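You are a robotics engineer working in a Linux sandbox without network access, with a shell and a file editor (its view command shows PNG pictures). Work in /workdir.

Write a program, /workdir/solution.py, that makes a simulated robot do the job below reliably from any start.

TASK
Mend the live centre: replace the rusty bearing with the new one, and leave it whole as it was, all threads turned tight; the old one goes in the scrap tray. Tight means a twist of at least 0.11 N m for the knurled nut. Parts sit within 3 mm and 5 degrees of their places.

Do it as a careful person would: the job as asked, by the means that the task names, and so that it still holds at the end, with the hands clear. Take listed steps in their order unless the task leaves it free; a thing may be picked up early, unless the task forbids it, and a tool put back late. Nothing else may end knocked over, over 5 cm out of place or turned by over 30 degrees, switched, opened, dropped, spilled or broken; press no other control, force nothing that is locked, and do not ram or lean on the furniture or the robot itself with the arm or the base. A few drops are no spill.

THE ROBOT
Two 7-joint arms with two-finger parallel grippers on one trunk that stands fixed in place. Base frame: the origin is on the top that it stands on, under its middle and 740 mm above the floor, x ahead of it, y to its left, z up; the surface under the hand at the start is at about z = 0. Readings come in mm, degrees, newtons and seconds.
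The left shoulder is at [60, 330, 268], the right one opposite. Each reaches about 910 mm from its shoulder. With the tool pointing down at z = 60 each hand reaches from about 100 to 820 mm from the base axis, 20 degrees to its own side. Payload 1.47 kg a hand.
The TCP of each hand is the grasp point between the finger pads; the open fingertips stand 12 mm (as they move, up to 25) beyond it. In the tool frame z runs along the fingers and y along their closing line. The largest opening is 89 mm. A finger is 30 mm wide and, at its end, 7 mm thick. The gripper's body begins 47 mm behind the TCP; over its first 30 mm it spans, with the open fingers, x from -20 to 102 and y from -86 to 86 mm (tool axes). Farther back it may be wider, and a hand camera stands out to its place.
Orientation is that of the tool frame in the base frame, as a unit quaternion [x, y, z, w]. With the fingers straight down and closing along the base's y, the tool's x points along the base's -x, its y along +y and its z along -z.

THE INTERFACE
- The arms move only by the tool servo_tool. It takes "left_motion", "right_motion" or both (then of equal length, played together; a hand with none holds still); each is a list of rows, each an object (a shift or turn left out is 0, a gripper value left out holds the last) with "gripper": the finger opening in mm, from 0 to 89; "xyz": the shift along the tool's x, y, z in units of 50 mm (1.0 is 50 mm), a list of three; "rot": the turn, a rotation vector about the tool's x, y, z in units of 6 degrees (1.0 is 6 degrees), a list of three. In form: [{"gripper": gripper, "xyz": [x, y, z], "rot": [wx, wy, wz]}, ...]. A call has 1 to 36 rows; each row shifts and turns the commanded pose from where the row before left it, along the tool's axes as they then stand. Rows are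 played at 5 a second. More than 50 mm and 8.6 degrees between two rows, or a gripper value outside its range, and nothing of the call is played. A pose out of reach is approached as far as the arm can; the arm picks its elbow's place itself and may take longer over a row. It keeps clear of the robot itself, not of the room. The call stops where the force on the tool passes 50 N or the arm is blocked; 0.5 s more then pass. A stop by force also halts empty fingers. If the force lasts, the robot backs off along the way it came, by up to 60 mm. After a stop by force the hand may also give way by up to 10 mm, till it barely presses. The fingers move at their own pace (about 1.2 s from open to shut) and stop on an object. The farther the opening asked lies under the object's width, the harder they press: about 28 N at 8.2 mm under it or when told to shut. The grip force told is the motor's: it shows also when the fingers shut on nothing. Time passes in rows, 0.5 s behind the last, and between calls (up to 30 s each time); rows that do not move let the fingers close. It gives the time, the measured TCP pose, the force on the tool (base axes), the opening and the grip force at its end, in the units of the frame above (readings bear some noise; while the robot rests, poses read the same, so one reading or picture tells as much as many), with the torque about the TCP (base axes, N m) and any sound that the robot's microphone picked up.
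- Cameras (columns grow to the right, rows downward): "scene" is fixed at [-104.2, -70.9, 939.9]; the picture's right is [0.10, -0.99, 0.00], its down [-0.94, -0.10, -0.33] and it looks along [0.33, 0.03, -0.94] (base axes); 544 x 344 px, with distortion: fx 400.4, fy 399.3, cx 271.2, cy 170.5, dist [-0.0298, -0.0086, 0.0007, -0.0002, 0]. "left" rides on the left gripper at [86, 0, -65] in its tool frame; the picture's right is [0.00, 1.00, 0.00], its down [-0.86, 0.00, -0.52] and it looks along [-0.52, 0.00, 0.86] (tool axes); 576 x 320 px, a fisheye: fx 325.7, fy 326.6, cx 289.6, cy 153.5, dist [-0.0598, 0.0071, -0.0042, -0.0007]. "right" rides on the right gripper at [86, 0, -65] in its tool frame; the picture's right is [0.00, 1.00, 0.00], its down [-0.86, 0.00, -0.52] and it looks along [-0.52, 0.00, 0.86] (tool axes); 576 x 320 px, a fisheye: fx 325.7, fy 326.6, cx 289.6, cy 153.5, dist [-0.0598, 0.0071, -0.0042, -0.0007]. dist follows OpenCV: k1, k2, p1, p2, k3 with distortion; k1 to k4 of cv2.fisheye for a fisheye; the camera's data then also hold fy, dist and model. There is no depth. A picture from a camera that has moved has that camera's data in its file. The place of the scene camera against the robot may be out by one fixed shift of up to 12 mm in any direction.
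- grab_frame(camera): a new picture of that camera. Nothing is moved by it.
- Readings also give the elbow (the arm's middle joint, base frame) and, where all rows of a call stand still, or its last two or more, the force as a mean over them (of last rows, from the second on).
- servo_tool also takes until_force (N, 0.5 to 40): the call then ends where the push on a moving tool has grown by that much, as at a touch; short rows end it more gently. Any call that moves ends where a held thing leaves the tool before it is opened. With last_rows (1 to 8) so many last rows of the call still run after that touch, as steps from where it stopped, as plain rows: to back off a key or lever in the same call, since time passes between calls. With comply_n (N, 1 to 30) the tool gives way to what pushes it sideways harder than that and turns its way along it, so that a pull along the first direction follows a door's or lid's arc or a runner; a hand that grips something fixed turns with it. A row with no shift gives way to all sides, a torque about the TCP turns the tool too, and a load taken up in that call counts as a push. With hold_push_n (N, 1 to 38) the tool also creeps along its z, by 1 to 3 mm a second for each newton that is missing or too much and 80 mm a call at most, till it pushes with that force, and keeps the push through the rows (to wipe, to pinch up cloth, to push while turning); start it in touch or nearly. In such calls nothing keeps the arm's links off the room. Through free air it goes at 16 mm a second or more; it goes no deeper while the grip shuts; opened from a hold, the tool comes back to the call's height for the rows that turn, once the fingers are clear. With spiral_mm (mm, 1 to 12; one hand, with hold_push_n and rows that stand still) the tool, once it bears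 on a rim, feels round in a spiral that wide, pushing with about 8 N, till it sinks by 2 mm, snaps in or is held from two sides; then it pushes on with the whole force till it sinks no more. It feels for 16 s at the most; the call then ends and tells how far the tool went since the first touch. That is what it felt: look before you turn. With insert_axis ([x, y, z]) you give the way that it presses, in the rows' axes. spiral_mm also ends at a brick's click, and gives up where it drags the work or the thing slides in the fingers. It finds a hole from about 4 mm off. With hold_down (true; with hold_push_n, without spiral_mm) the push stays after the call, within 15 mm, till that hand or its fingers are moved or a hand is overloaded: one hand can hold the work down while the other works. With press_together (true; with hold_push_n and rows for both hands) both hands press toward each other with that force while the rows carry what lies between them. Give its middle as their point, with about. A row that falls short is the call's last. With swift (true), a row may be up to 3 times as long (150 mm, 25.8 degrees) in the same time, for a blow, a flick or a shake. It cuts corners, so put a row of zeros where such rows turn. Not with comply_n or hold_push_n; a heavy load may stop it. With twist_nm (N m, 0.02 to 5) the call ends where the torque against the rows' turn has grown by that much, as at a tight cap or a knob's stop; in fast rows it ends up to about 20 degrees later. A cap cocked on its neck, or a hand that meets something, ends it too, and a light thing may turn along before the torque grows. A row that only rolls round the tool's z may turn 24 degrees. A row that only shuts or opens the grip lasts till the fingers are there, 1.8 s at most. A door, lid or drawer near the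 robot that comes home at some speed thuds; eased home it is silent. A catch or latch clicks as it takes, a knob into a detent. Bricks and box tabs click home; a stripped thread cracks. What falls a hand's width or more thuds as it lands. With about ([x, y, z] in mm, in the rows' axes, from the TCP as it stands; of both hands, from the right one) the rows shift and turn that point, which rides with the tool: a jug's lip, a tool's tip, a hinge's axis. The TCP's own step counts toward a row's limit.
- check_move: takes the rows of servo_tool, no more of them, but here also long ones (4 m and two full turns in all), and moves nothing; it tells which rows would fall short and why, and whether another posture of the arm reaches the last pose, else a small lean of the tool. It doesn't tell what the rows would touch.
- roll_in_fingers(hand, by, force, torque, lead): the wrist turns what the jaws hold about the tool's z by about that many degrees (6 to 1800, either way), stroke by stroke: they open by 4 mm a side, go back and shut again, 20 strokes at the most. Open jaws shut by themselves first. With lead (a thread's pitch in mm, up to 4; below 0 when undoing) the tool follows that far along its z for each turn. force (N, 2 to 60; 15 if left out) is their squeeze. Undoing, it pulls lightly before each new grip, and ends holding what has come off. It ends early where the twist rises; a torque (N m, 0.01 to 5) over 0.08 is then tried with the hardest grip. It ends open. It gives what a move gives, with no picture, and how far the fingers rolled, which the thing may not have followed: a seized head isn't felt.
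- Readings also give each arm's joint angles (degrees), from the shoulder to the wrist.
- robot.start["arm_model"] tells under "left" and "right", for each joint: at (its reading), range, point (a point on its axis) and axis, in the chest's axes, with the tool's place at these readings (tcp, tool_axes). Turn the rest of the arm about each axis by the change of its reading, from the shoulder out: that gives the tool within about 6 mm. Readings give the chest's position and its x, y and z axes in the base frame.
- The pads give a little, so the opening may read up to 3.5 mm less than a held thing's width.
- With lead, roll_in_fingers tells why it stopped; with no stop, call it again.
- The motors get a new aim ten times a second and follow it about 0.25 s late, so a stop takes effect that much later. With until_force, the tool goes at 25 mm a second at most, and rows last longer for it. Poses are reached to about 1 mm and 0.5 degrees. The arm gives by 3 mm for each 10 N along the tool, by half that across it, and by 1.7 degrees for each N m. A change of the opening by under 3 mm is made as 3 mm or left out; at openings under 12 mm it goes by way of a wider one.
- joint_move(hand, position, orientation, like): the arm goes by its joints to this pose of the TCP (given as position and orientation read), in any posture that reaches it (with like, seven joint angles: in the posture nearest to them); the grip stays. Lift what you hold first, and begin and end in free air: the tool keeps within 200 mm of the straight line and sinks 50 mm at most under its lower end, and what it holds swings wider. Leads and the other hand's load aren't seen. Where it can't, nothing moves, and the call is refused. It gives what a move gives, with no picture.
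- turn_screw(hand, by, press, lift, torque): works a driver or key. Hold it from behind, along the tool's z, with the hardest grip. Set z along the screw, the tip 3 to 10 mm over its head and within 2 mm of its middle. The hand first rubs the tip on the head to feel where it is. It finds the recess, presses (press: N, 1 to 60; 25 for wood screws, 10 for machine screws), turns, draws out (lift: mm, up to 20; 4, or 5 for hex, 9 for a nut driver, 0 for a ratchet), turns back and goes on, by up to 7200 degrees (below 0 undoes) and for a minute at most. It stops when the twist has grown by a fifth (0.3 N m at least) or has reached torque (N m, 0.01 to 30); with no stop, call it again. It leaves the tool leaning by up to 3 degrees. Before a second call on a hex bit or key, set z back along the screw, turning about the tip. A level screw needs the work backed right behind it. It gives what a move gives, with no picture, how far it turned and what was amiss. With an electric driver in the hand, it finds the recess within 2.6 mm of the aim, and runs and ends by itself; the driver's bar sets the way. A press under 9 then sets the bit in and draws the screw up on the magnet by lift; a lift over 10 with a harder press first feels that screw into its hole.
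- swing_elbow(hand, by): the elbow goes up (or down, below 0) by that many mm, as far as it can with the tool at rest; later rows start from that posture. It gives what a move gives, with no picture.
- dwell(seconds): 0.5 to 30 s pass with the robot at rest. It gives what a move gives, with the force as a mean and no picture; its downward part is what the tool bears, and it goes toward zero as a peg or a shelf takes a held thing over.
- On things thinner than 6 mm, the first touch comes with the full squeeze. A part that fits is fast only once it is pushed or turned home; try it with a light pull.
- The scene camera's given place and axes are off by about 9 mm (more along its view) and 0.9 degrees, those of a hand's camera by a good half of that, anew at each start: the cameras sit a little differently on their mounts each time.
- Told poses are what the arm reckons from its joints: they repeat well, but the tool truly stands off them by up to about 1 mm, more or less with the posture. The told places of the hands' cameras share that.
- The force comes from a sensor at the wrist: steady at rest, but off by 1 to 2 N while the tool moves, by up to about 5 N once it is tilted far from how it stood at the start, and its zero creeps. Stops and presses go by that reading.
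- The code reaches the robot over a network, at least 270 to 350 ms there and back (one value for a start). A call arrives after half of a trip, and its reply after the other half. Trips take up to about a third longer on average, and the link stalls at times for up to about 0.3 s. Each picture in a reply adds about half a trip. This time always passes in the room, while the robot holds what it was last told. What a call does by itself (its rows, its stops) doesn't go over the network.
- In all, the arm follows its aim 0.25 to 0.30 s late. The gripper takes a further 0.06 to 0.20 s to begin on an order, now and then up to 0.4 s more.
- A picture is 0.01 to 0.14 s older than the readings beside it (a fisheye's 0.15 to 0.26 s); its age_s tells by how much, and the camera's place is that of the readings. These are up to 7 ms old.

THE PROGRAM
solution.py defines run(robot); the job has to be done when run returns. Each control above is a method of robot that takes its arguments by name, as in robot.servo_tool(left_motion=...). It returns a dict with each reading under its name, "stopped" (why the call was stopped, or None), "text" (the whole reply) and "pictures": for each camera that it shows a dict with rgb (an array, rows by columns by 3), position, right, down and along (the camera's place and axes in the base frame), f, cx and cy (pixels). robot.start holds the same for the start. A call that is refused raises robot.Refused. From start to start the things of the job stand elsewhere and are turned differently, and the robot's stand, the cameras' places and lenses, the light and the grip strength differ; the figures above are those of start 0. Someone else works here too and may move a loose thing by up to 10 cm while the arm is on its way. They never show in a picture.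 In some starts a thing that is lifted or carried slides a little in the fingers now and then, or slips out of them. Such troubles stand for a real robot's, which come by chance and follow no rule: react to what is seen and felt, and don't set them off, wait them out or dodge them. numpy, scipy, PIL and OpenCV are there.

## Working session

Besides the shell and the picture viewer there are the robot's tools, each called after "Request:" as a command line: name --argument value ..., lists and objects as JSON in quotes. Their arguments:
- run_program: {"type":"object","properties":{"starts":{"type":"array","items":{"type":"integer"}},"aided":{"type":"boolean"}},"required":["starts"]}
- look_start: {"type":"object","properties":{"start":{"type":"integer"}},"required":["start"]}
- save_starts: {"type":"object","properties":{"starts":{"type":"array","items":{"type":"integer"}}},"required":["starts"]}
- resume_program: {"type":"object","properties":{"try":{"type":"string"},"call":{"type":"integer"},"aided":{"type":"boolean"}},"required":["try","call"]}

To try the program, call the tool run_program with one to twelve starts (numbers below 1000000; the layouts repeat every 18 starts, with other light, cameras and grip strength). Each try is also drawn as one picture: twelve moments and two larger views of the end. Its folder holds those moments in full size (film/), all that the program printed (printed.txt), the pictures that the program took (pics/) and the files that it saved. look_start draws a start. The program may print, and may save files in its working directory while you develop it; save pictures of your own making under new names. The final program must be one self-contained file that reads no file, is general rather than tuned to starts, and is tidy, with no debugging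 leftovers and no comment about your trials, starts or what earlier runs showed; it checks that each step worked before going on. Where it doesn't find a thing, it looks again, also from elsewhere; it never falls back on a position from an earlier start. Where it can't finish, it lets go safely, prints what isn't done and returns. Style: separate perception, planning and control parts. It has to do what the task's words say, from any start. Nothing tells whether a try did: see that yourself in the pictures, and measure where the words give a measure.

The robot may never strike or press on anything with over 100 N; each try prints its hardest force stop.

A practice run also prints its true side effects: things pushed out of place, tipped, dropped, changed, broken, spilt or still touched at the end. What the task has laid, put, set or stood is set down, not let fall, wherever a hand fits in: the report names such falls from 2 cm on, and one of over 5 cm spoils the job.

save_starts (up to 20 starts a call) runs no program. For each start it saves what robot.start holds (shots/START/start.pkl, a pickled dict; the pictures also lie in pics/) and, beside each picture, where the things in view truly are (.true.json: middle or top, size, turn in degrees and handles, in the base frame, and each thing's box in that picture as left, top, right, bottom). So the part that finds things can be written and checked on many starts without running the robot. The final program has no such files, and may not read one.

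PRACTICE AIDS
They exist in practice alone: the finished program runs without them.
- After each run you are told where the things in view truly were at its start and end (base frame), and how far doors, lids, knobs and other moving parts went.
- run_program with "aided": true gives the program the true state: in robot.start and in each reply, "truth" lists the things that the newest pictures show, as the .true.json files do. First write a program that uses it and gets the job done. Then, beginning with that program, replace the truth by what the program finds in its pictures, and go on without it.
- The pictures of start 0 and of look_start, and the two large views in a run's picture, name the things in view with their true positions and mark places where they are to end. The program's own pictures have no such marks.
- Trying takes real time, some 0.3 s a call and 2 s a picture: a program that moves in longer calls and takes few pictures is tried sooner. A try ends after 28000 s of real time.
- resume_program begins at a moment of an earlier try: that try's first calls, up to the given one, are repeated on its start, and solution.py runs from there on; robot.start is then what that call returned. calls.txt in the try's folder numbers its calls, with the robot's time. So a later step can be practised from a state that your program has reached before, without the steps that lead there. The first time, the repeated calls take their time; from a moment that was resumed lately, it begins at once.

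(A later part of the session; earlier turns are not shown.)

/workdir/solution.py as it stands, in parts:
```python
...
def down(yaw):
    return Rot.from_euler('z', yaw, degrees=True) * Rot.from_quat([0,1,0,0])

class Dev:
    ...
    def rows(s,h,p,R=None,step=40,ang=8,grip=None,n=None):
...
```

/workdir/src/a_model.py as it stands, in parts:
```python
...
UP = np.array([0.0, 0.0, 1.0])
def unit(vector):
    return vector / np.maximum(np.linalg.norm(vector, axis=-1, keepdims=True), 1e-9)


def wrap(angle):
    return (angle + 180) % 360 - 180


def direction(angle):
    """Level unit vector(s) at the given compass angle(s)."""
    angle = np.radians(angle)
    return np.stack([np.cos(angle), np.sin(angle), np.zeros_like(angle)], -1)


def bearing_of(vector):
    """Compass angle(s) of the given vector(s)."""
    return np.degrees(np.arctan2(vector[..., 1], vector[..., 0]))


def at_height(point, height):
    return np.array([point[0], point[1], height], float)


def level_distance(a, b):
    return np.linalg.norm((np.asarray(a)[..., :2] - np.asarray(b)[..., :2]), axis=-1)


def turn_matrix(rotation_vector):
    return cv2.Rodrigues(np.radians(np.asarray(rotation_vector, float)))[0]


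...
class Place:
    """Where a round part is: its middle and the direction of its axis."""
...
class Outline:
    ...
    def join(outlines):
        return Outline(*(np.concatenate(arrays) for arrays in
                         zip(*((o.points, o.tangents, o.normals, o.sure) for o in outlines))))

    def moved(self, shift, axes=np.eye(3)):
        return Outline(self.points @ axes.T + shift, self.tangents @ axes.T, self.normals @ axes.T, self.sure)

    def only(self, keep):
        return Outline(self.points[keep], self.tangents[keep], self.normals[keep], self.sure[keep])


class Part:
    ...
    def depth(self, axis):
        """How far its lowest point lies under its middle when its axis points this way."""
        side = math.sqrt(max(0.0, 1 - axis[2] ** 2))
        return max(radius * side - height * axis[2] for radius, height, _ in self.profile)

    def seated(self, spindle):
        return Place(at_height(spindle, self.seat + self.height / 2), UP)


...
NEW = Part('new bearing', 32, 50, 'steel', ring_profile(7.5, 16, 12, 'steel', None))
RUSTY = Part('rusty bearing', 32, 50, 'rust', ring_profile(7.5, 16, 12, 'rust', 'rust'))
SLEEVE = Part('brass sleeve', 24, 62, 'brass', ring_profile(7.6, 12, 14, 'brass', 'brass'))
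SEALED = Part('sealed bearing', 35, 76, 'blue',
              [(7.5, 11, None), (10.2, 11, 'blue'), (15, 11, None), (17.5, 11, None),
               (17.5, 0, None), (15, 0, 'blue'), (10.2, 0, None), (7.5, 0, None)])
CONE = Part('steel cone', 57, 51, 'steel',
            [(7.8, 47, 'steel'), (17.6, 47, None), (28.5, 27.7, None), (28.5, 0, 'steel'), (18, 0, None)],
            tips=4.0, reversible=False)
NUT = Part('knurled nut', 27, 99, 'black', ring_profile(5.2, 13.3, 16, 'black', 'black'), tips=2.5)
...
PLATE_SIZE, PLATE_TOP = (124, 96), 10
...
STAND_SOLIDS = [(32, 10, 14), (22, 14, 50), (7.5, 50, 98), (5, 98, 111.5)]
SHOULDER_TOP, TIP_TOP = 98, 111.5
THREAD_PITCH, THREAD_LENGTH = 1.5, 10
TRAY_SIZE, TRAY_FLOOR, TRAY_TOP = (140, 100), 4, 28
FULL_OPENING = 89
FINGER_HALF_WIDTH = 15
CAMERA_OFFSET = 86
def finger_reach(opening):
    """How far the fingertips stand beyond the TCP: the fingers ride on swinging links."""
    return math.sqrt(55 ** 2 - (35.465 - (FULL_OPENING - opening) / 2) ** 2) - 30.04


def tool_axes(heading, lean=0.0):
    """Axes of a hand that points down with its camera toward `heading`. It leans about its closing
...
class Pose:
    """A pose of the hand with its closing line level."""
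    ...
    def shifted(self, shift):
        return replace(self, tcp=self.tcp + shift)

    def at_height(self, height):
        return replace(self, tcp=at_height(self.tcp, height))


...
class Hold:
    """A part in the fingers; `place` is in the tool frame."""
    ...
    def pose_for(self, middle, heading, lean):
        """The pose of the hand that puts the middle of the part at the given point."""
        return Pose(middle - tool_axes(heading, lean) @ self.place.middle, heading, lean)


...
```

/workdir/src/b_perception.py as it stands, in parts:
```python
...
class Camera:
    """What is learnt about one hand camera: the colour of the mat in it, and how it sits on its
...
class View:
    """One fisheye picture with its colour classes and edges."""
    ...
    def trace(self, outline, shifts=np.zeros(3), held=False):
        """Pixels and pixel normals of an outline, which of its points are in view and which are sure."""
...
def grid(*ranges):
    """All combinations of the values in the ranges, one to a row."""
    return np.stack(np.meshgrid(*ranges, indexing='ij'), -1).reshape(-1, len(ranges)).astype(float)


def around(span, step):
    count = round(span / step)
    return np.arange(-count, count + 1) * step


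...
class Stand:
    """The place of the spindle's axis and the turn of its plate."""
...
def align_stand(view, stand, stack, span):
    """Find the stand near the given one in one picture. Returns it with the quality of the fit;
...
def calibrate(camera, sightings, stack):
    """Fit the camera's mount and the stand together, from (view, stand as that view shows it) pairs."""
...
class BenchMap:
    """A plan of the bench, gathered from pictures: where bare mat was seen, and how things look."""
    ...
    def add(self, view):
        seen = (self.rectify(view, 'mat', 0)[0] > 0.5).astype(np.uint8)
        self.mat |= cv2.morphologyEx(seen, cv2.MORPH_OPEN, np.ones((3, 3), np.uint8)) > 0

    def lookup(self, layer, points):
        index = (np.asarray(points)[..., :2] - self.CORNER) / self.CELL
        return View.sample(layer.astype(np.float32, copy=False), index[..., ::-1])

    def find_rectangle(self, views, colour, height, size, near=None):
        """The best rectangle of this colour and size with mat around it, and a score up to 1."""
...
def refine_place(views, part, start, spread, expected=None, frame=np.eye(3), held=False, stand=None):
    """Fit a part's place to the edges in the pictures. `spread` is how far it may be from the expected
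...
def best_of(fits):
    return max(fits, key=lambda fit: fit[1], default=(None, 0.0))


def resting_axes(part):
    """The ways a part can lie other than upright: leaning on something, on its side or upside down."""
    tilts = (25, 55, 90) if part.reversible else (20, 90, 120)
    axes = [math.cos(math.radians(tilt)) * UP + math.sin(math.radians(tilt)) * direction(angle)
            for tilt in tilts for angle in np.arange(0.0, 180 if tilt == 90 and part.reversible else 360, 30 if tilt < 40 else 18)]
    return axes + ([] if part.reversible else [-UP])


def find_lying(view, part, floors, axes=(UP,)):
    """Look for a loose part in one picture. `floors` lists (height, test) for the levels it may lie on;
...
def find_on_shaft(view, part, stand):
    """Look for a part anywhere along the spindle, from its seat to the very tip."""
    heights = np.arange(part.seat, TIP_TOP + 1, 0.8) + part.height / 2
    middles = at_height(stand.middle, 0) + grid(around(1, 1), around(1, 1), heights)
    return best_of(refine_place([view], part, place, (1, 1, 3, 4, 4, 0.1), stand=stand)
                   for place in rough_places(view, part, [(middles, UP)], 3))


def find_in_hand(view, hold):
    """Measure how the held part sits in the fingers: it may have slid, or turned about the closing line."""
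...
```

View /workdir/pics/m.png

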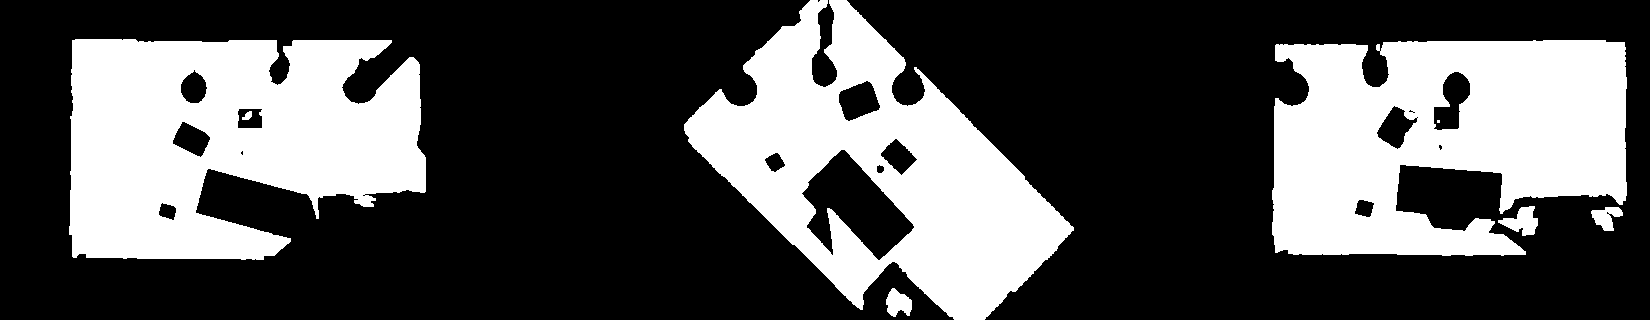

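View /workdir/pics/m2.png

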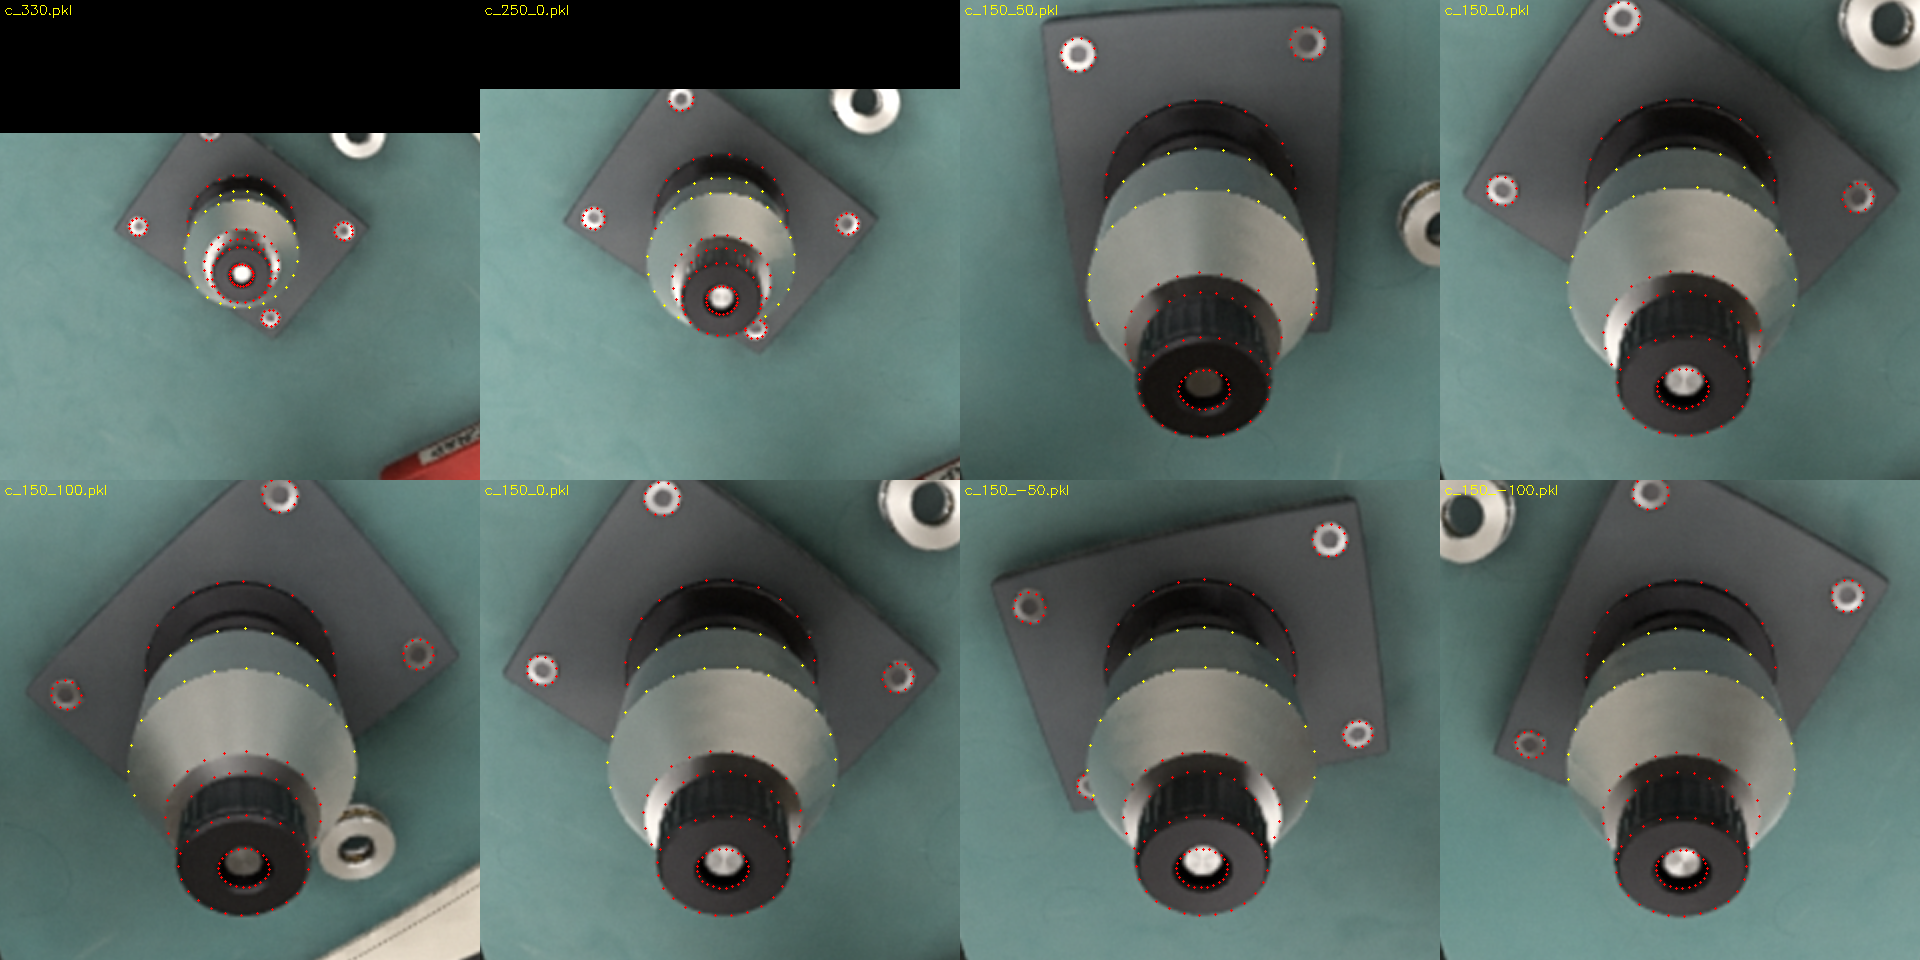

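```bash
cd /workdir; cat > src/c_planning.py <<'E'


# ======================================================================================
# Planning: where the hands can go, and by which way
# ======================================================================================

HEADINGS = np.arange(0.0, 360, 10)
MAX_TWIST = 135         # of the hand against its arm; the last joint ends not far beyond
LEAN_RANGE = (-20, 60)  # beyond it the camera or the wrist comes down on the bench
CLUTTER_TOP = 275       # the things on the bench are lower than this
COLUMN_RADIUS = 68      # the robot keeps this far from the axis of its columns


class Linkage:
    """The geometry of one arm."""
    FLANGE, WRIST_OFFSET, WRIST_RANGE = 247, 76, (135, 632)

    def __init__(self, start, name):
        model = start['arm_model'][name]
        chest, axes = np.array(start['chest position']), np.array(start['chest axes'])
        self.rest = np.array(model['at'])
        self.points, self.hinges = np.array(model['point']) @ axes + chest, unit(np.array(model['axis']) @ axes)
        self.tcp = np.array(model['tcp']) @ axes + chest
        self.tool = Rotation.from_matrix((np.array(model['tool_axes']) @ axes).T).as_matrix()
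        self.shoulder = self.points[1]
        self.inward = self.hinges[0][2]  # the compass sense in which the first joint counts

    def forward(self, joints):
        tcp, axes = self.tcp, self.tool
        for point, hinge, angle in reversed(list(zip(self.points, self.hinges, joints - self.rest))):
            turn = turn_matrix(hinge * angle)
            tcp, axes = point + turn @ (tcp - point), turn @ axes
        return tcp, axes

    def twist(self, tcp, heading):
        return wrap(heading - bearing_of(tcp - self.shoulder))

    def slack(self, tcps, axes):
        """How far the wrist is from the ends of its reach; below zero out of reach."""
        along = axes[..., 2]
        flange = tcps - self.FLANGE * along - self.shoulder
        wrist = flange - self.WRIST_OFFSET * unit(flange - along * (flange * along).sum(-1, keepdims=True))
        distance = np.linalg.norm(wrist, axis=-1)
        return np.minimum(distance - self.WRIST_RANGE[0], self.WRIST_RANGE[1] - distance)

    def slack_above(self, point, height):
        return self.slack(np.asarray(point) * (1, 1, 0) + height * UP, tool_axes(0.0))

    def sweep(self, start, goal, count=12):
        """Poses from start to goal that go round the arm's own column and keep its twist in range."""
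        def polar(pose):
            offset = pose.tcp - self.shoulder
            return np.array([np.hypot(*offset[:2]), bearing_of(offset), offset[2], self.twist(pose.tcp, pose.heading), pose.lean])

        return [Pose(self.shoulder + radius * direction(angle) + height * UP, angle + twist, lean)
                for radius, angle, height, twist, lean in np.linspace(polar(start), polar(goal), count + 1)[1:]]

    def working_posture(self, swing):
        """Joint angles with the hand high and pointing down, the arm swung inward by this much."""
        return np.array([swing, -6, 0, 93, 0, 93, 0.0])

    def parked_posture(self, swing):
        """The same, but with the bulge of the shoulder turned away from the bench."""
        first = min(swing + 160, 105)
        return np.array([first, -6, swing - first, 84, 0, 96 + 6 * math.cos(math.radians(swing - first)), 0])


def hand_discs(opening):
    """Discs (x, y, z, radius in the tool frame) that cover fingers, body, wrist and camera."""
    tip, half = finger_reach(opening), opening / 2
    finger = [(-10, 4, tip, 5), (0, 4, tip, 5), (10, 4, tip, 5), (-7, 8, tip - 18, 9), (7, 8, tip - 18, 9),
              (0, 14, tip - 40, 18), (0, 22, -40, 22)]
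    return np.array([(x, side * (half + y), z, radius) for side in (-1, 1) for x, y, z, radius in finger] +
                    [(0, 0, -47, 22), (0, 0, -80, 45), (0, 0, -100, 58), (0, 0, -200, 60),
                     (CAMERA_OFFSET, 0, -47, 26), (65, 0, -90, 30)])


def approach_opening(part):
    return part.width + 16


def grasp_hold(part, upright_lean):
    """How a part is to sit in the fingers, with the fingertips short of its underside."""
    up = tool_axes(0.0, upright_lean).T @ UP
    tip = np.array([0, 0, finger_reach(part.width)])
    if abs(upright_lean) > 30:
        return Hold(part, Place(tip - (0, 0, 0.6 * part.radius), up))
    corner = tip - np.sign(up[0]) * np.array([FINGER_HALF_WIDTH, 0, 0])
    contact = tip + (corner - tip) * min(0.35, abs(upright_lean) / 30)
    return Hold(part, Place(contact + up * (part.height / 2 - part.tips - (contact - corner) @ up), up))


class Planner:
    """Knows what stands where, and picks poses, places and routes that keep clear of it."""

    def __init__(self, bench, stand, tray, linkages):
        self.bench, self.stand, self.tray = bench, stand, tray
        self.columns = [linkage.shoulder for linkage in linkages] + [np.zeros(3)]
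        self.stack = [RUSTY, SLEEVE, SEALED, CONE, NUT]
        self.loose = {}
        known = (stand.plate.distance(bench.cells) < 25) | (tray.distance(bench.cells) < 25)
        for linkage in linkages:
            known |= level_distance(bench.cells, linkage.shoulder) < COLUMN_RADIUS + 25
        _, labels, stats, _ = cv2.connectedComponentsWithStats((bench.mat | known).astype(np.uint8))
        free = labels == 1 + np.argmax(stats[1:, cv2.CC_STAT_AREA])
        _, labels, stats, _ = cv2.connectedComponentsWithStats((~free).astype(np.uint8))
        free |= (stats[:, cv2.CC_STAT_AREA] * bench.CELL ** 2 < 1500)[labels]
        self.clutter = cv2.distanceTransform(free.astype(np.uint8), cv2.DIST_L2, 5) * bench.CELL - bench.CELL
        self.rim = cv2.convexHull(bench.cells[free].astype(np.float32))

    # ---- free room

    def obstacles(self, without=(), stand=True):
        """(distance function, top) for everything that is in the way."""
        def cylinder(middle, radius):
            return lambda points: level_distance(points, middle) - radius

        found = [(lambda points: self.bench.lookup(self.clutter, points), CLUTTER_TOP),
                 (lambda points: np.abs(self.tray.distance(points) + 1.5) - 1.5, TRAY_TOP)]
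        found += [(cylinder(column, COLUMN_RADIUS), math.inf) for column in self.columns]
        found += [(cylinder(place.middle, part.radius + 3 * (place.tilt > 10)), place.middle[2] + part.depth(-place.axis))
                  for part, place in self.loose.items() if part not in without]
        if stand:
            found += [(self.stand.plate.distance, PLATE_TOP)]
            found += [(cylinder(self.stand.middle, radius), top) for radius, _, top in STAND_SOLIDS]
            found += [(cylinder(self.stand.middle, part.radius), part.seat + part.height) for part in self.stack]
        return found

    def clearance(self, tcps, axes, opening, hold=None, headroom=1.0, **which):
        """The least level distance between the hand and anything that reaches up to it."""
        discs = hand_discs(opening)
        centres = tcps[..., None, :] + np.einsum('...ij,dj->...di', axes, discs[:, :3])
        radii = discs[:, 3]
        bottoms = centres[..., 2] - radii * np.abs(axes[..., 2, 0])[..., None]
        if hold:
            middle = (tcps + axes @ hold.place.middle)[..., None, :]
            centres, radii = np.concatenate([centres, middle], -2), np.append(radii, hold.part.radius)
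            bottoms = np.concatenate([bottoms, middle[..., 2] - hold.part.depth(unit(hold.place.axis * (1, 1, -1)))], -1)
        return np.min([np.where(bottoms < top + headroom, distance(centres) - radii, 500).min(-1)
                       for distance, top in self.obstacles(**which)], 0)

    def floors(self):
        """The levels that a loose part may lie on, each with a test for the points that belong to it."""
        def on_mat(points):
            return ((self.bench.lookup(self.clutter, points) > 0) & (self.stand.plate.distance(points) > -8)
                    & np.all([level_distance(points, column) > 60 for column in self.columns], 0))

        return [(0, on_mat), (TRAY_FLOOR, lambda points: self.tray.distance(points) < 0),
                (PLATE_TOP, lambda points: (self.stand.plate.distance(points) < 4) & (level_distance(points, self.stand.middle) > 25))]

    def over_bench(self, point, margin):
        return cv2.pointPolygonTest(self.rim, (float(point[0]), float(point[1])), True) > margin

    # ---- poses

    def costs(self, linkage, now, tcps, headings, leans, opening, **which):
        """What each pose costs: tight room and a twisted or stretched arm weigh most. Out of reach is infinite."""
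        axes = tool_axes(headings, np.broadcast_to(leans, np.shape(headings)))
        room, slack = self.clearance(tcps, axes, opening, **which), linkage.slack(tcps, axes)
        twist = linkage.twist(tcps, headings)
        cost = (2 * np.maximum(16 - room, 0) + 20 * np.maximum(2 - room, 0) + 0.5 * np.maximum(25 - slack, 0)
                + 0.3 * np.maximum(np.abs(twist) - 95, 0) + 0.05 * np.abs(twist - linkage.twist(now.tcp, now.heading)))
        return np.where((slack > 0) & (np.abs(twist) <= MAX_TWIST) & (room > -25), cost, math.inf)

    @staticmethod
    def ranked(poses, costs, count=5):
        """The cheapest poses that differ from each other."""
        chosen = []
        for index in np.argsort(costs)[:min(600, np.isfinite(costs).sum())]:
            pose = poses(index)
            if all(abs(wrap(pose.heading - other.heading)) > 15 or abs(pose.lean - other.lean) > 8
                   or level_distance(pose.tcp, other.tcp) > 45 for other in chosen):
                chosen.append(pose)
                if len(chosen) == count:
                    break
        return chosen

    def viewpoints(self, linkage, now, target, height, heading=None, opening=FULL_OPENING):
        """Poses from which the camera has the target well in view, best first."""
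        options = grid(around(200, 25), around(200, 25), HEADINGS[::2])
        offsets, headings = options * (1, 1, 0), options[:, 2]
        tcps = at_height(target, height) + offsets
        ahead = ((offsets * direction(headings)).sum(-1) + CAMERA_OFFSET) / (height + 65)
        aside = np.abs((offsets * direction(headings + 90)).sum(-1)) / (height + 65)
        cost = self.costs(linkage, now, tcps, headings, 0.0, opening) + 20 * aside + 25 * np.abs(ahead - 0.42)
        if heading is not None:
            cost += 0.4 * np.abs(wrap(headings - heading))
        cost[(ahead < 0.18) | (ahead > 0.9) | (aside > 0.6)] = math.inf
        return self.ranked(lambda i: Pose(tcps[i], headings[i]), cost)

    def grasps(self, linkage, now, part, place, lean):
        """Poses that take a loose part across its width, best first. An upright part is taken at the given
        lean if there is room, any other so that leaning the hand brings it as near upright as it goes."""
        leans = np.arange(LEAN_RANGE[0], 41.0, 10)
        headings = HEADINGS if place.tilt < 8 or place.tilt > 165 else bearing_of(place.axis) + np.array([0, 180.0])
        poses, extra = [], []
        for heading, own in grid(headings, np.union1d(leans, [lean])):
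            pose = self.grasp_pose(part, place, heading, own)
            upright = self.hold_from(part, place, pose).upright_lean
            left_over = abs(wrap(upright - np.clip(upright, *LEAN_RANGE)))
            poses.append(pose)
            extra.append(1.5 * min(abs(upright - lean), 25) + left_over + 0.5 * abs(own - lean) * (place.tilt < 8))
        tcps, headings, leans = (np.array([getattr(pose, key) for pose in poses]) for key in ('tcp', 'heading', 'lean'))
        cost = self.costs(linkage, now, tcps, headings, leans, approach_opening(part), without=[part]) + extra
        return self.ranked(poses.__getitem__, cost)

    @staticmethod
    def grasp_pose(part, place, heading, lean):
        if place.tilt < 8:
            return grasp_hold(part, lean).pose_for(place.middle, heading, lean)
        pose = grasp_hold(part, 90).pose_for(place.middle, heading, lean)
        lowest = (pose.tcp + pose.axes @ (0, 0, finger_reach(part.width)))[2] - FINGER_HALF_WIDTH * abs(pose.axes[2, 0])
        return pose.shifted(UP * max(0.0, place.middle[2] - part.depth(place.axis) + 2 - lowest))

    @staticmethod
    def hold_from(part, place, pose):
        """How the part will sit in the fingers when they shut on it at this pose."""
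        axis = unit(place.axis @ pose.axes * (1, 0, 1))
        if part.reversible and not -65 < math.degrees(math.atan2(axis[0], -axis[2])) <= 115:
            axis = -axis
        return Hold(part, Place((place.middle - pose.tcp) @ pose.axes * (1, 0, 1), axis))

    def layings(self, linkage, now, hold, spots, spot_costs):
        """Poses that set the held part down on one of the spots (points on a floor), best first."""
        lean = float(np.clip(hold.upright_lean, *LEAN_RANGE))
        best = np.argsort(spot_costs)[:min(250, np.isfinite(spot_costs).sum())]
        index, headings = grid(best, HEADINGS).T
        index = index.astype(int)
        axes = tool_axes(headings, np.full_like(headings, lean))
        tcps = spots[index] + hold.part.depth(tool_axes(0.0, lean) @ hold.place.axis) * UP - axes @ hold.place.middle
        cost = self.costs(linkage, now, tcps, headings, lean, approach_opening(hold.part), without=[hold.part]) + spot_costs[index]
        cost += 0.01 * abs(lean) * np.abs(linkage.twist(tcps, headings)) * (abs(lean) > 25)
        return self.ranked(lambda i: Pose(tcps[i], headings[i], lean), cost)

    def free_layings(self, linkage, now, hold, takers, near):
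        """The same for roomy spots on the mat, near a point and well in reach of all the takers."""
        spots = at_height(near, 0) + grid(around(480, 12), around(480, 12), [0])
        room = np.min([distance(spots) for distance, _ in self.obstacles(without=[hold.part])], 0) - hold.part.radius
        slack = np.min([taker.slack_above(spots, height) for taker in [linkage, *takers] for height in (25, 110)], 0)
        cost = 0.12 * level_distance(spots, near) + 0.8 * np.maximum(55 - room, 0) + 0.4 * np.maximum(50 - slack, 0)
        cost += 0.2 * np.maximum(130 - self.bench.lookup(self.clutter, spots), 0)
        cost += 0.2 * np.maximum(210 - np.min([level_distance(spots, column) for column in self.columns], 0), 0)
        if abs(hold.upright_lean) > 25:
            cost += 0.3 * np.maximum(430 - level_distance(spots, linkage.shoulder), 0) + 0.3 * np.maximum(120 - room, 0)
        cost[(room < 22) | (slack < 8) | (self.tray.distance(spots) < 0)] = math.inf
        return self.layings(linkage, now, hold, spots, cost)

    def tray_layings(self, linkage, now, hold):
        spots = at_height(self.tray.middle, TRAY_FLOOR) + grid(around(60, 6), around(60, 6), [0])
        room = -self.tray.distance(spots) - hold.part.radius
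        return self.layings(linkage, now, hold, spots, np.where(room > 14, 0.3 * level_distance(spots, self.tray.middle), math.inf))

    def spindle_window(self, linkage, part, lean, margin=3):
        """The widest run of headings at which the hand can work on this part of the stack."""
        headings = bearing_of(self.stand.middle - linkage.shoulder) + np.arange(-110.0, 111, 5)
        axes = tool_axes(headings, np.full_like(headings, lean))
        low = part.seated(self.stand.middle).middle - axes @ grasp_hold(part, lean).place.middle
        high = low + (TIP_TOP + 12 - part.seat) * UP
        good = np.all([(self.clearance(tcps, axes, part.width + 10, stand=False) > margin) & (linkage.slack(tcps, axes) > 0)
                       for tcps in (low, high)], 0)
        runs = [run for run in np.split(np.arange(len(good)), np.nonzero(np.diff(good))[0] + 1) if good[run[0]]]
        return headings[max(runs, key=len, default=[])]

    def working_lean(self, linkage):
        """The least lean at which the hand has room at the spindle; None if it has none."""
        for lean in (0.0, -10.0, -15.0, -20.0, 10.0):
            if len(self.spindle_window(linkage, NUT, lean)) >= 13 and len(self.spindle_window(linkage, CONE, lean)) >= 3:
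                return lean
        return None

    def spindle_poses(self, linkage, now, hold, bottom):
        """Poses that hold the part upright on the spindle's axis with its underside at this height."""
        window = self.spindle_window(linkage, hold.part, hold.upright_lean, margin=0)
        middle = at_height(self.stand.middle, bottom + hold.part.height / 2)
        poses = [hold.pose_for(middle, heading, hold.upright_lean) for heading in window]
        if not poses:
            return []
        cost = self.costs(linkage, now, np.array([pose.tcp for pose in poses]), window, hold.upright_lean,
                          approach_opening(hold.part), stand=False)
        return self.ranked(poses.__getitem__, cost + 0.06 * np.abs(window - window.mean()))

    # ---- routes

    def routes(self, linkage, start, goal, opening, hold=None):
        """Ways from one pose to another, clear and low ones first: up, round by a via point, and down."""
        def room_along(poses):
            tcps, axes = np.array([pose.tcp for pose in poses]), np.array([pose.axes for pose in poses])
            return self.clearance(tcps, axes, opening, hold, headroom=6), linkage.slack(tcps, axes)

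        needed = min(10.0, room_along([start, goal])[0].min() - 1)
        lowest = min(start.tcp[2], goal.tcp[2])
        heights = {max(start.tcp[2], goal.tcp[2])} | {h for h in (110, 160, 220, 310) if h > lowest}
        middle = linkage.sweep(start, goal, 2)[0]
        turns = [linkage.twist(pose.tcp, pose.heading) for pose in (start, goal)]
        detours = [np.zeros(3)] + [size * direction(angle) for size in (70, 150) for angle in np.arange(0.0, 360, 45)]
        options = sorted(((height, detour, share) for height in heights for detour in detours for share in (0.5, 0, 1)),
                         key=lambda option: abs(option[0] - max(start.tcp[2], goal.tcp[2])) + np.linalg.norm(option[1]) + 40 * (option[2] != 0.5))
        tight = []
        for height, detour, share in options:
            tcp = at_height(middle.tcp + detour, height)
            via = Pose(tcp, bearing_of(tcp - linkage.shoulder) + np.interp(share, (0, 1), turns), np.interp(share, (0, 1), (start.lean, goal.lean)))
            first, last = (pose.at_height(max(height, pose.tcp[2])) for pose in (start, goal))
            legs = [[first], linkage.sweep(first, via, 6) + linkage.sweep(via, last, 6), [goal]]
            room, slack = room_along(linkage.sweep(start, first, 3) + legs[1] + linkage.sweep(last, goal, 3))
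            if slack.min() > -8 and room.min() >= needed:
                yield legs
            elif slack.min() > -8 and room.min() > min(needed, 0.0) - 4:
                tight.append((room.min(), legs))
        yield from (legs for _, legs in sorted(tight, key=lambda entry: -entry[0]))

    def parking_swing(self, linkage, swing):
        """How far outward the arm can swing from where it is while its hand stays over the bench."""
        while swing > -85 and self.over_bench(linkage.shoulder + 540 * direction(linkage.inward * (swing - 5)), 25):
            swing -= 5
        return swing
E
cat > src/d_control.py <<'E'


# ======================================================================================
# Control: moving one arm and feeling with it
# ======================================================================================

class Setback(Exception):
    """A step didn't work, but may be tried again."""


class Slipped(Setback):
    """The held part left the fingers."""


class Arm:
    """One arm. It keeps track of the commanded pose, since the robot takes relative rows only."""
    SIDE_STIFFNESS = 6.5  # N per mm
    STILL = [{}, {}]

    def __init__(self, robot, name):
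        self.robot, self.name = robot, name
        self.linkage, self.camera = Linkage(robot.start, name), Camera()
        self.hold = None
        self.parked = False
        self._read(robot.start)
        self._aim = self.tcp, self.axes

    def _read(self, reply):
        self.tcp, self.force, self.torque, self.joints, self.opening = (
            np.array(reply[f'{self.name}_{key}'], float) for key in
            ('position', 'contact_force', 'ft_torque', 'joint angles', 'opening'))
        self.axes = Rotation.from_quat(reply[f'{self.name}_orientation']).as_matrix()

    @property
    def pose(self):
        return Pose(self.tcp, float(bearing_of(self.axes[:, 0])), math.degrees(math.asin(self.axes[2, 0])))

    @property
    def aimed(self):
        """The commanded pose; under load it differs from the measured one."""
        tcp, axes = self._aim
        return Pose(tcp, float(bearing_of(axes[:, 0])), math.degrees(math.asin(axes[2, 0])))

    @property
    def held_place(self):
        return Place(self.tcp + self.axes @ self.hold.place.middle, self.axes @ self.hold.place.axis)

    @property
    def held_bottom(self):
        return self.held_place.middle[2] - self.hold.part.depth(self.held_place.axis)

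    def look(self):
        picture = self.robot.grab_frame(camera=self.name)['pictures'][self.name]
        return View(picture, self.camera, self.tcp, self.axes, float(self.opening), self.hold)

    # ---- rows

    def _rows(self, poses, step, turn_step=8.4):
        """Rows that lead from the commanded pose through the poses in steps of at most this size."""
        (tcp, axes), rows = self._aim, []
        for pose in poses:
            shift, turn = pose.tcp - tcp, Rotation.from_matrix(axes.T @ pose.axes).as_rotvec(degrees=True)
            count = max(1, math.ceil(np.linalg.norm(shift) / step - 1e-6), math.ceil(np.linalg.norm(turn) / turn_step))
            for _ in range(count):
                rows.append({'xyz': (shift @ axes / count / 50).tolist(), 'rot': (turn / count / 6).tolist()})
                axes = axes @ turn_matrix(turn / count)
            tcp = pose.tcp
        return rows

    def play(self, rows, **options):
        """Play rows and tell whether they were stopped. Raises Slipped if the held part is gone."""
        for first in range(0, len(rows), 36):
            reply = self.robot.servo_tool(**{f'{self.name}_motion': rows[first:first + 36]}, **options)
            self._read(reply)
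            tcp, axes = self._aim
            for row in rows[first:first + 36]:
                tcp = tcp + axes @ (50 * np.array(row.get('xyz', (0, 0, 0))))
                axes = axes @ turn_matrix(6 * np.array(row.get('rot', (0, 0, 0))))
            lost_track = reply['stopped'] or np.linalg.norm(tcp - self.tcp) > 12
            self._aim = (self.tcp, self.axes) if lost_track else (tcp, axes)
            if self.hold and ('left the tool' in (reply['stopped'] or '') or self.opening < self.hold.part.width - 7):
                raise Slipped(f'the {self.hold.part.name} slipped out of the fingers')
            if lost_track:
                return True
        return False

    def _resync(self, share):
        """In free air the measured pose scatters about the commanded one: let the record follow it."""
        tcp, axes = self._aim
        turn = Rotation.from_matrix(axes.T @ self.axes).as_rotvec(degrees=True)
        self._aim = tcp + share * (self.tcp - tcp), axes @ turn_matrix(share * turn)

    # ---- moves in free air

    def can_pass(self, poses):
        """Ask the robot whether it can go through these poses."""
        reply = self.robot.check_move(**{f'{self.name}_motion': self._rows(poses, 1000, 90)[:36]})
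        return not any('short' in key for key in reply)

    def follow(self, legs):
        """Go along the legs (lists of poses) with a halt between them; gently when something is held."""
        rows, (start, aim) = [], (self._aim, self._aim)
        for leg in legs:
            if len(leg) > 1 or np.linalg.norm(leg[0].tcp - aim[0]) > 1 or leg is legs[-1]:
                rows += self._rows(leg, 20 if self.hold else 35) + [{}]
                self._aim = aim = leg[-1].tcp, leg[-1].axes
        self._aim = start
        stopped, goal = self.play(rows + [{}]), legs[-1][-1]
        if stopped or np.linalg.norm(self.tcp - goal.tcp) > 6 or np.trace(self.axes.T @ goal.axes) < 2.995:
            self._resync(1)
            raise Setback(f'the {self.name} hand did not get where it was sent')
        self._resync(0.5)

    def move(self, pose):
        self.follow([[pose]])

    def settle(self, pose, tolerance=0.45):
        """Go to a pose nearby and correct the last fraction of a millimetre."""
        for _ in range(4):
            self.move(pose)
            if level_distance(self.tcp, pose.tcp) < tolerance:
                break

    def assume(self, posture):
        """Go by the joints to a posture, in stages so short that the hand keeps to its arc."""
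        start = self.joints
        count = max(1, math.ceil(max(np.abs(posture - start)[:6].max(), abs((posture - start)[[0, 2]].sum())) / 50))
        for joints in np.linspace(start, posture, count + 1)[1:]:
            tcp, axes = self.linkage.forward(joints)
            try:
                self._read(self.robot.joint_move(hand=self.name, position=tcp.tolist(), like=joints.tolist(),
                                                 orientation=Rotation.from_matrix(axes).as_quat().tolist()))
            except self.robot.Refused:
                return
            self._aim = self.tcp, self.axes

    # ---- moves in touch

    def feel(self, poses, step, turn_step=8.4, **options):
        """Go through the poses where a touch is expected; tells whether the move was stopped."""
        return self.play(self._rows(poses, step, turn_step) + self.STILL, **options)

    def lower(self, distance, step=1.0, force=3.0):
        """Go straight down, or up for a distance below zero, till a touch; tells whether there was one."""
        return self.feel([self.aimed.shifted(-distance * UP)], step, until_force=force)

    def yield_sideways(self, zero):
        """Give way to a level force that has built up since the force read `zero`; returns the shift."""
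        shift = (self.force - zero) * (1, 1, 0) / self.SIDE_STIFFNESS
        if np.linalg.norm(shift) < 0.35:
            return np.zeros(3)
        self.feel([self.aimed.shifted(shift)], 1.0)
        return shift

    # ---- fingers

    def open(self, opening):
        self.hold = None
        if abs(self.opening - opening) > 2:
            self.play([{'gripper': float(opening)}, {}])

    def shut_on(self, hold):
        """Shut the fingers with their full squeeze, and check by the opening that they have the part."""
        self.play([{'gripper': max(12.0, hold.part.width - 14.0)}] + self.STILL)
        if not -4.5 < self.opening - hold.part.width < 2.5:
            found = float(self.opening)
            self.open(approach_opening(hold.part))
            raise Setback(f'the fingers shut to {found:.0f} mm, not on the {hold.part.name}')
        self.hold = hold
E
cat > src/e_job.py <<'E'


# ======================================================================================
# The job
# ======================================================================================

SURVEY_HEIGHT = 400
HOVER = 60             # height of the fingertips while the hand looks at a loose part
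ABOVE_TIP = TIP_TOP + 9
WELL_SEEN, FAINTLY_SEEN = 0.75, 0.55
SNUG_TORQUE, TIGHT_TORQUE, LEAST_TORQUE = 0.08, 0.20, 0.15


class GiveUp(Exception):
    """The job can't be finished."""


class Job:
    def __init__(self, robot):
        self.robot = robot
        self.arms = [Arm(robot, name) for name in ('left', 'right')]
        self.plan = self.worker = self.active = None
        self.lean = 0.0
        self.lost = {}       # part -> the point where it left the fingers
        self.scrapped = False
        self.steps = [('find the live centre, the tray and the new bearing', self.survey),
                      ('measure the spindle', self.measure_spindle),
                      *((f'take off the {part.name}', lambda part=part: self.strip(part)) for part in (NUT, CONE, SEALED, SLEEVE)),
                      ('lay the rusty bearing in the scrap tray', self.scrap),
                      *((f'fit the {part.name}', lambda part=part: self.fit(part)) for part in (NEW, SLEEVE, SEALED, CONE)),
                      ('screw the knurled nut tight', self.fasten),
                      ('see that the rusty bearing lies in the tray', self.check_tray)]

    def run(self):
        try:
            while self.steps:
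                self.attempt(*self.steps[0])
                self.steps.pop(0)
        except GiveUp as reason:
            print(f'Stopped: {reason}. Not done: {"; ".join(name for name, _ in self.steps)}.')
        else:
            print('The live centre is mended and the rusty bearing lies in the scrap tray.')
        finally:
            self.withdraw()

    def attempt(self, name, step, tries=8):
        """Each step starts from what is known to be where, so it can simply be tried again."""
        for _ in range(tries):
            try:
                return step()
            except (Setback, self.robot.Refused) as setback:
                print(f'Trying to {name}: {setback}.')
                self.back_off(isinstance(setback, Slipped))
        raise GiveUp(f'could not {name}')

    def back_off(self, slipped):
        """After a setback: note a lost part, and rise clear of whatever the hand is at."""
        arm = self.active
        if arm is None:
            return
        if slipped:
            part = arm.hold.part
            self.lost[part] = arm.held_place.middle
            self.plan.loose.pop(part, None)
            arm.open(approach_opening(part))
        try:
            self.rise(arm)
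        except Slipped:
            self.back_off(True)
        except Setback as setback:
            print(f'Backing off: {setback}.')

    def rise(self, arm):
        """Straight up till fingers and held part are above the spindle, if near it, else above the loose parts."""
        lowest = min(arm.tcp[2] - finger_reach(arm.opening), arm.held_bottom if arm.hold else math.inf)
        height = ABOVE_TIP if level_distance(arm.tcp, self.plan.stand.middle) < 70 else HOVER
        if lowest < height - 3:
            if arm.hold and arm.lower(lowest - height, step=4, force=20):
                part = arm.hold.part
                arm.open(approach_opening(part))
                self.lost[part] = arm.tcp
                return self.rise(arm)
            arm.move(arm.aimed if arm.hold else arm.aimed.shifted((height - lowest) * UP))

    def withdraw(self):
        """Leave with empty hands, clear of everything."""
        arm = self.active
        for _ in range(3):
            try:
                if arm and arm.hold:
                    self.lay_aside(arm)
                if arm:
                    self.rise(arm)
                    self.lift_high(arm)
                return
            except (Setback, GiveUp, self.robot.Refused) as setback:
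                self.back_off(isinstance(setback, Slipped))

    # ---- getting about

    def other(self, arm):
        return self.arms[1 - self.arms.index(arm)]

    def go(self, arm, poses, above=0.0):
        """Travel to the first of the poses that the robot can get to, stopping `above` it. Returns that pose."""
        self.use(arm)
        for pose in poses:
            stop = pose.shifted(above * UP)
            for legs, _ in zip(self.plan.routes(arm.linkage, arm.aimed, stop, float(arm.opening), arm.hold), range(3)):
                if arm.can_pass([*legs[0], *legs[1], stop, pose]):
                    arm.follow(legs)
                    return pose
        raise Setback(f'the {arm.name} hand finds no way to where it is needed')

    def lift_high(self, arm):
        """Bring the hand up over everything on the bench."""
        if arm.tcp[2] < 340:
            offset = (arm.tcp - arm.linkage.shoulder) * (1, 1, 0)
            swing, radius = float(bearing_of(offset)), np.clip(np.linalg.norm(offset), 300, 480)
            self.go(arm, [Pose(at_height(arm.linkage.shoulder + radius * direction(swing + aside), 380), swing + aside)
                          for aside in (0, -25 * arm.linkage.inward, 25 * arm.linkage.inward)])

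    def use(self, arm):
        """Make this the arm that moves: the other one is parked out of its way."""
        if arm is self.active:
            return
        idle = self.other(arm)
        if not idle.parked:
            if idle is self.active:
                self.lift_high(idle)
            swing = idle.linkage.inward * float(bearing_of(idle.tcp - idle.linkage.shoulder))
            idle.assume(idle.linkage.parked_posture(self.plan.parking_swing(idle.linkage, swing)))
            idle.parked = True
        if arm.parked:
            swing = arm.linkage.inward * float(bearing_of(arm.tcp - arm.linkage.shoulder))
            arm.assume(arm.linkage.working_posture(max(swing, -30)))
            arm.parked = False
        self.active = arm

    def arm_for(self, point, preferred):
        """The preferred arm if it reaches a thing lying at this point, else the one that does best."""
        def slack(arm):
            return min(arm.linkage.slack_above(point, height) for height in (25, 85))

        return preferred if slack(preferred) > 3 else max(self.arms, key=slack)

    def view_of(self, arm, target, height, heading=None):
        self.go(arm, self.plan.viewpoints(arm.linkage, arm.pose, target, height, heading, float(arm.opening)))
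        return arm.look()

    # ---- finding things

    def survey(self):
        """Look round from above with both hands, map the bench and choose the arm that does the work."""
        bench, views = BenchMap(), []
        for arm in self.arms:
            arm.open(FULL_OPENING)
            views += self.look_round(arm, arm.pose.at_height(SURVEY_HEIGHT))
        for view in views:
            bench.add(view)
        plate, plate_score = bench.find_rectangle(views, 'grey', PLATE_TOP, PLATE_SIZE)
        tray, tray_score = bench.find_rectangle(views, 'red', TRAY_TOP / 2, TRAY_SIZE)
        if min(plate_score, tray_score) < 0.45:
            for arm in self.arms:
                arm.move(arm.pose.shifted(40 * unit((arm.linkage.shoulder - arm.tcp) * (1, 1, 0)) * (level_distance(arm.tcp, arm.linkage.shoulder) > 300)))
            raise Setback('the live centre or the tray is not in sight')
        self.plan = Planner(bench, Stand(plate.middle, plate.angle), tray, [arm.linkage for arm in self.arms])
        place, quality = best_of(find_lying(view, NEW, self.plan.floors()[:1]) for view in views)
        if quality > WELL_SEEN:
            self.plan.loose[NEW] = place
        else:
            self.lost[NEW] = plate.middle
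        able = [arm for arm in self.arms if self.plan.working_lean(arm.linkage) is not None]
        if not able:
            raise GiveUp('neither hand has room at the spindle')
        self.worker = min(able, key=lambda arm: abs(level_distance(arm.linkage.shoulder, plate.middle) - 430))

    @staticmethod
    def look_round(arm, pose):
        """Pictures all round, taken while the hand turns on the spot."""
        outward = float(bearing_of(pose.tcp - arm.linkage.shoulder))
        sense = 1 if arm.linkage.twist(arm.tcp, arm.pose.heading) > 0 else -1
        arm.move(replace(pose, heading=arm.pose.heading))
        views = []
        for twist in (120, 60, 0, -60, -120):
            arm.follow([arm.linkage.sweep(arm.aimed, Pose(pose.tcp, outward + sense * twist), 2)])
            views.append(arm.look())
        return views

    def measure_spindle(self):
        """Look at the stand from several sides, and fit its place together with the mount of the camera."""
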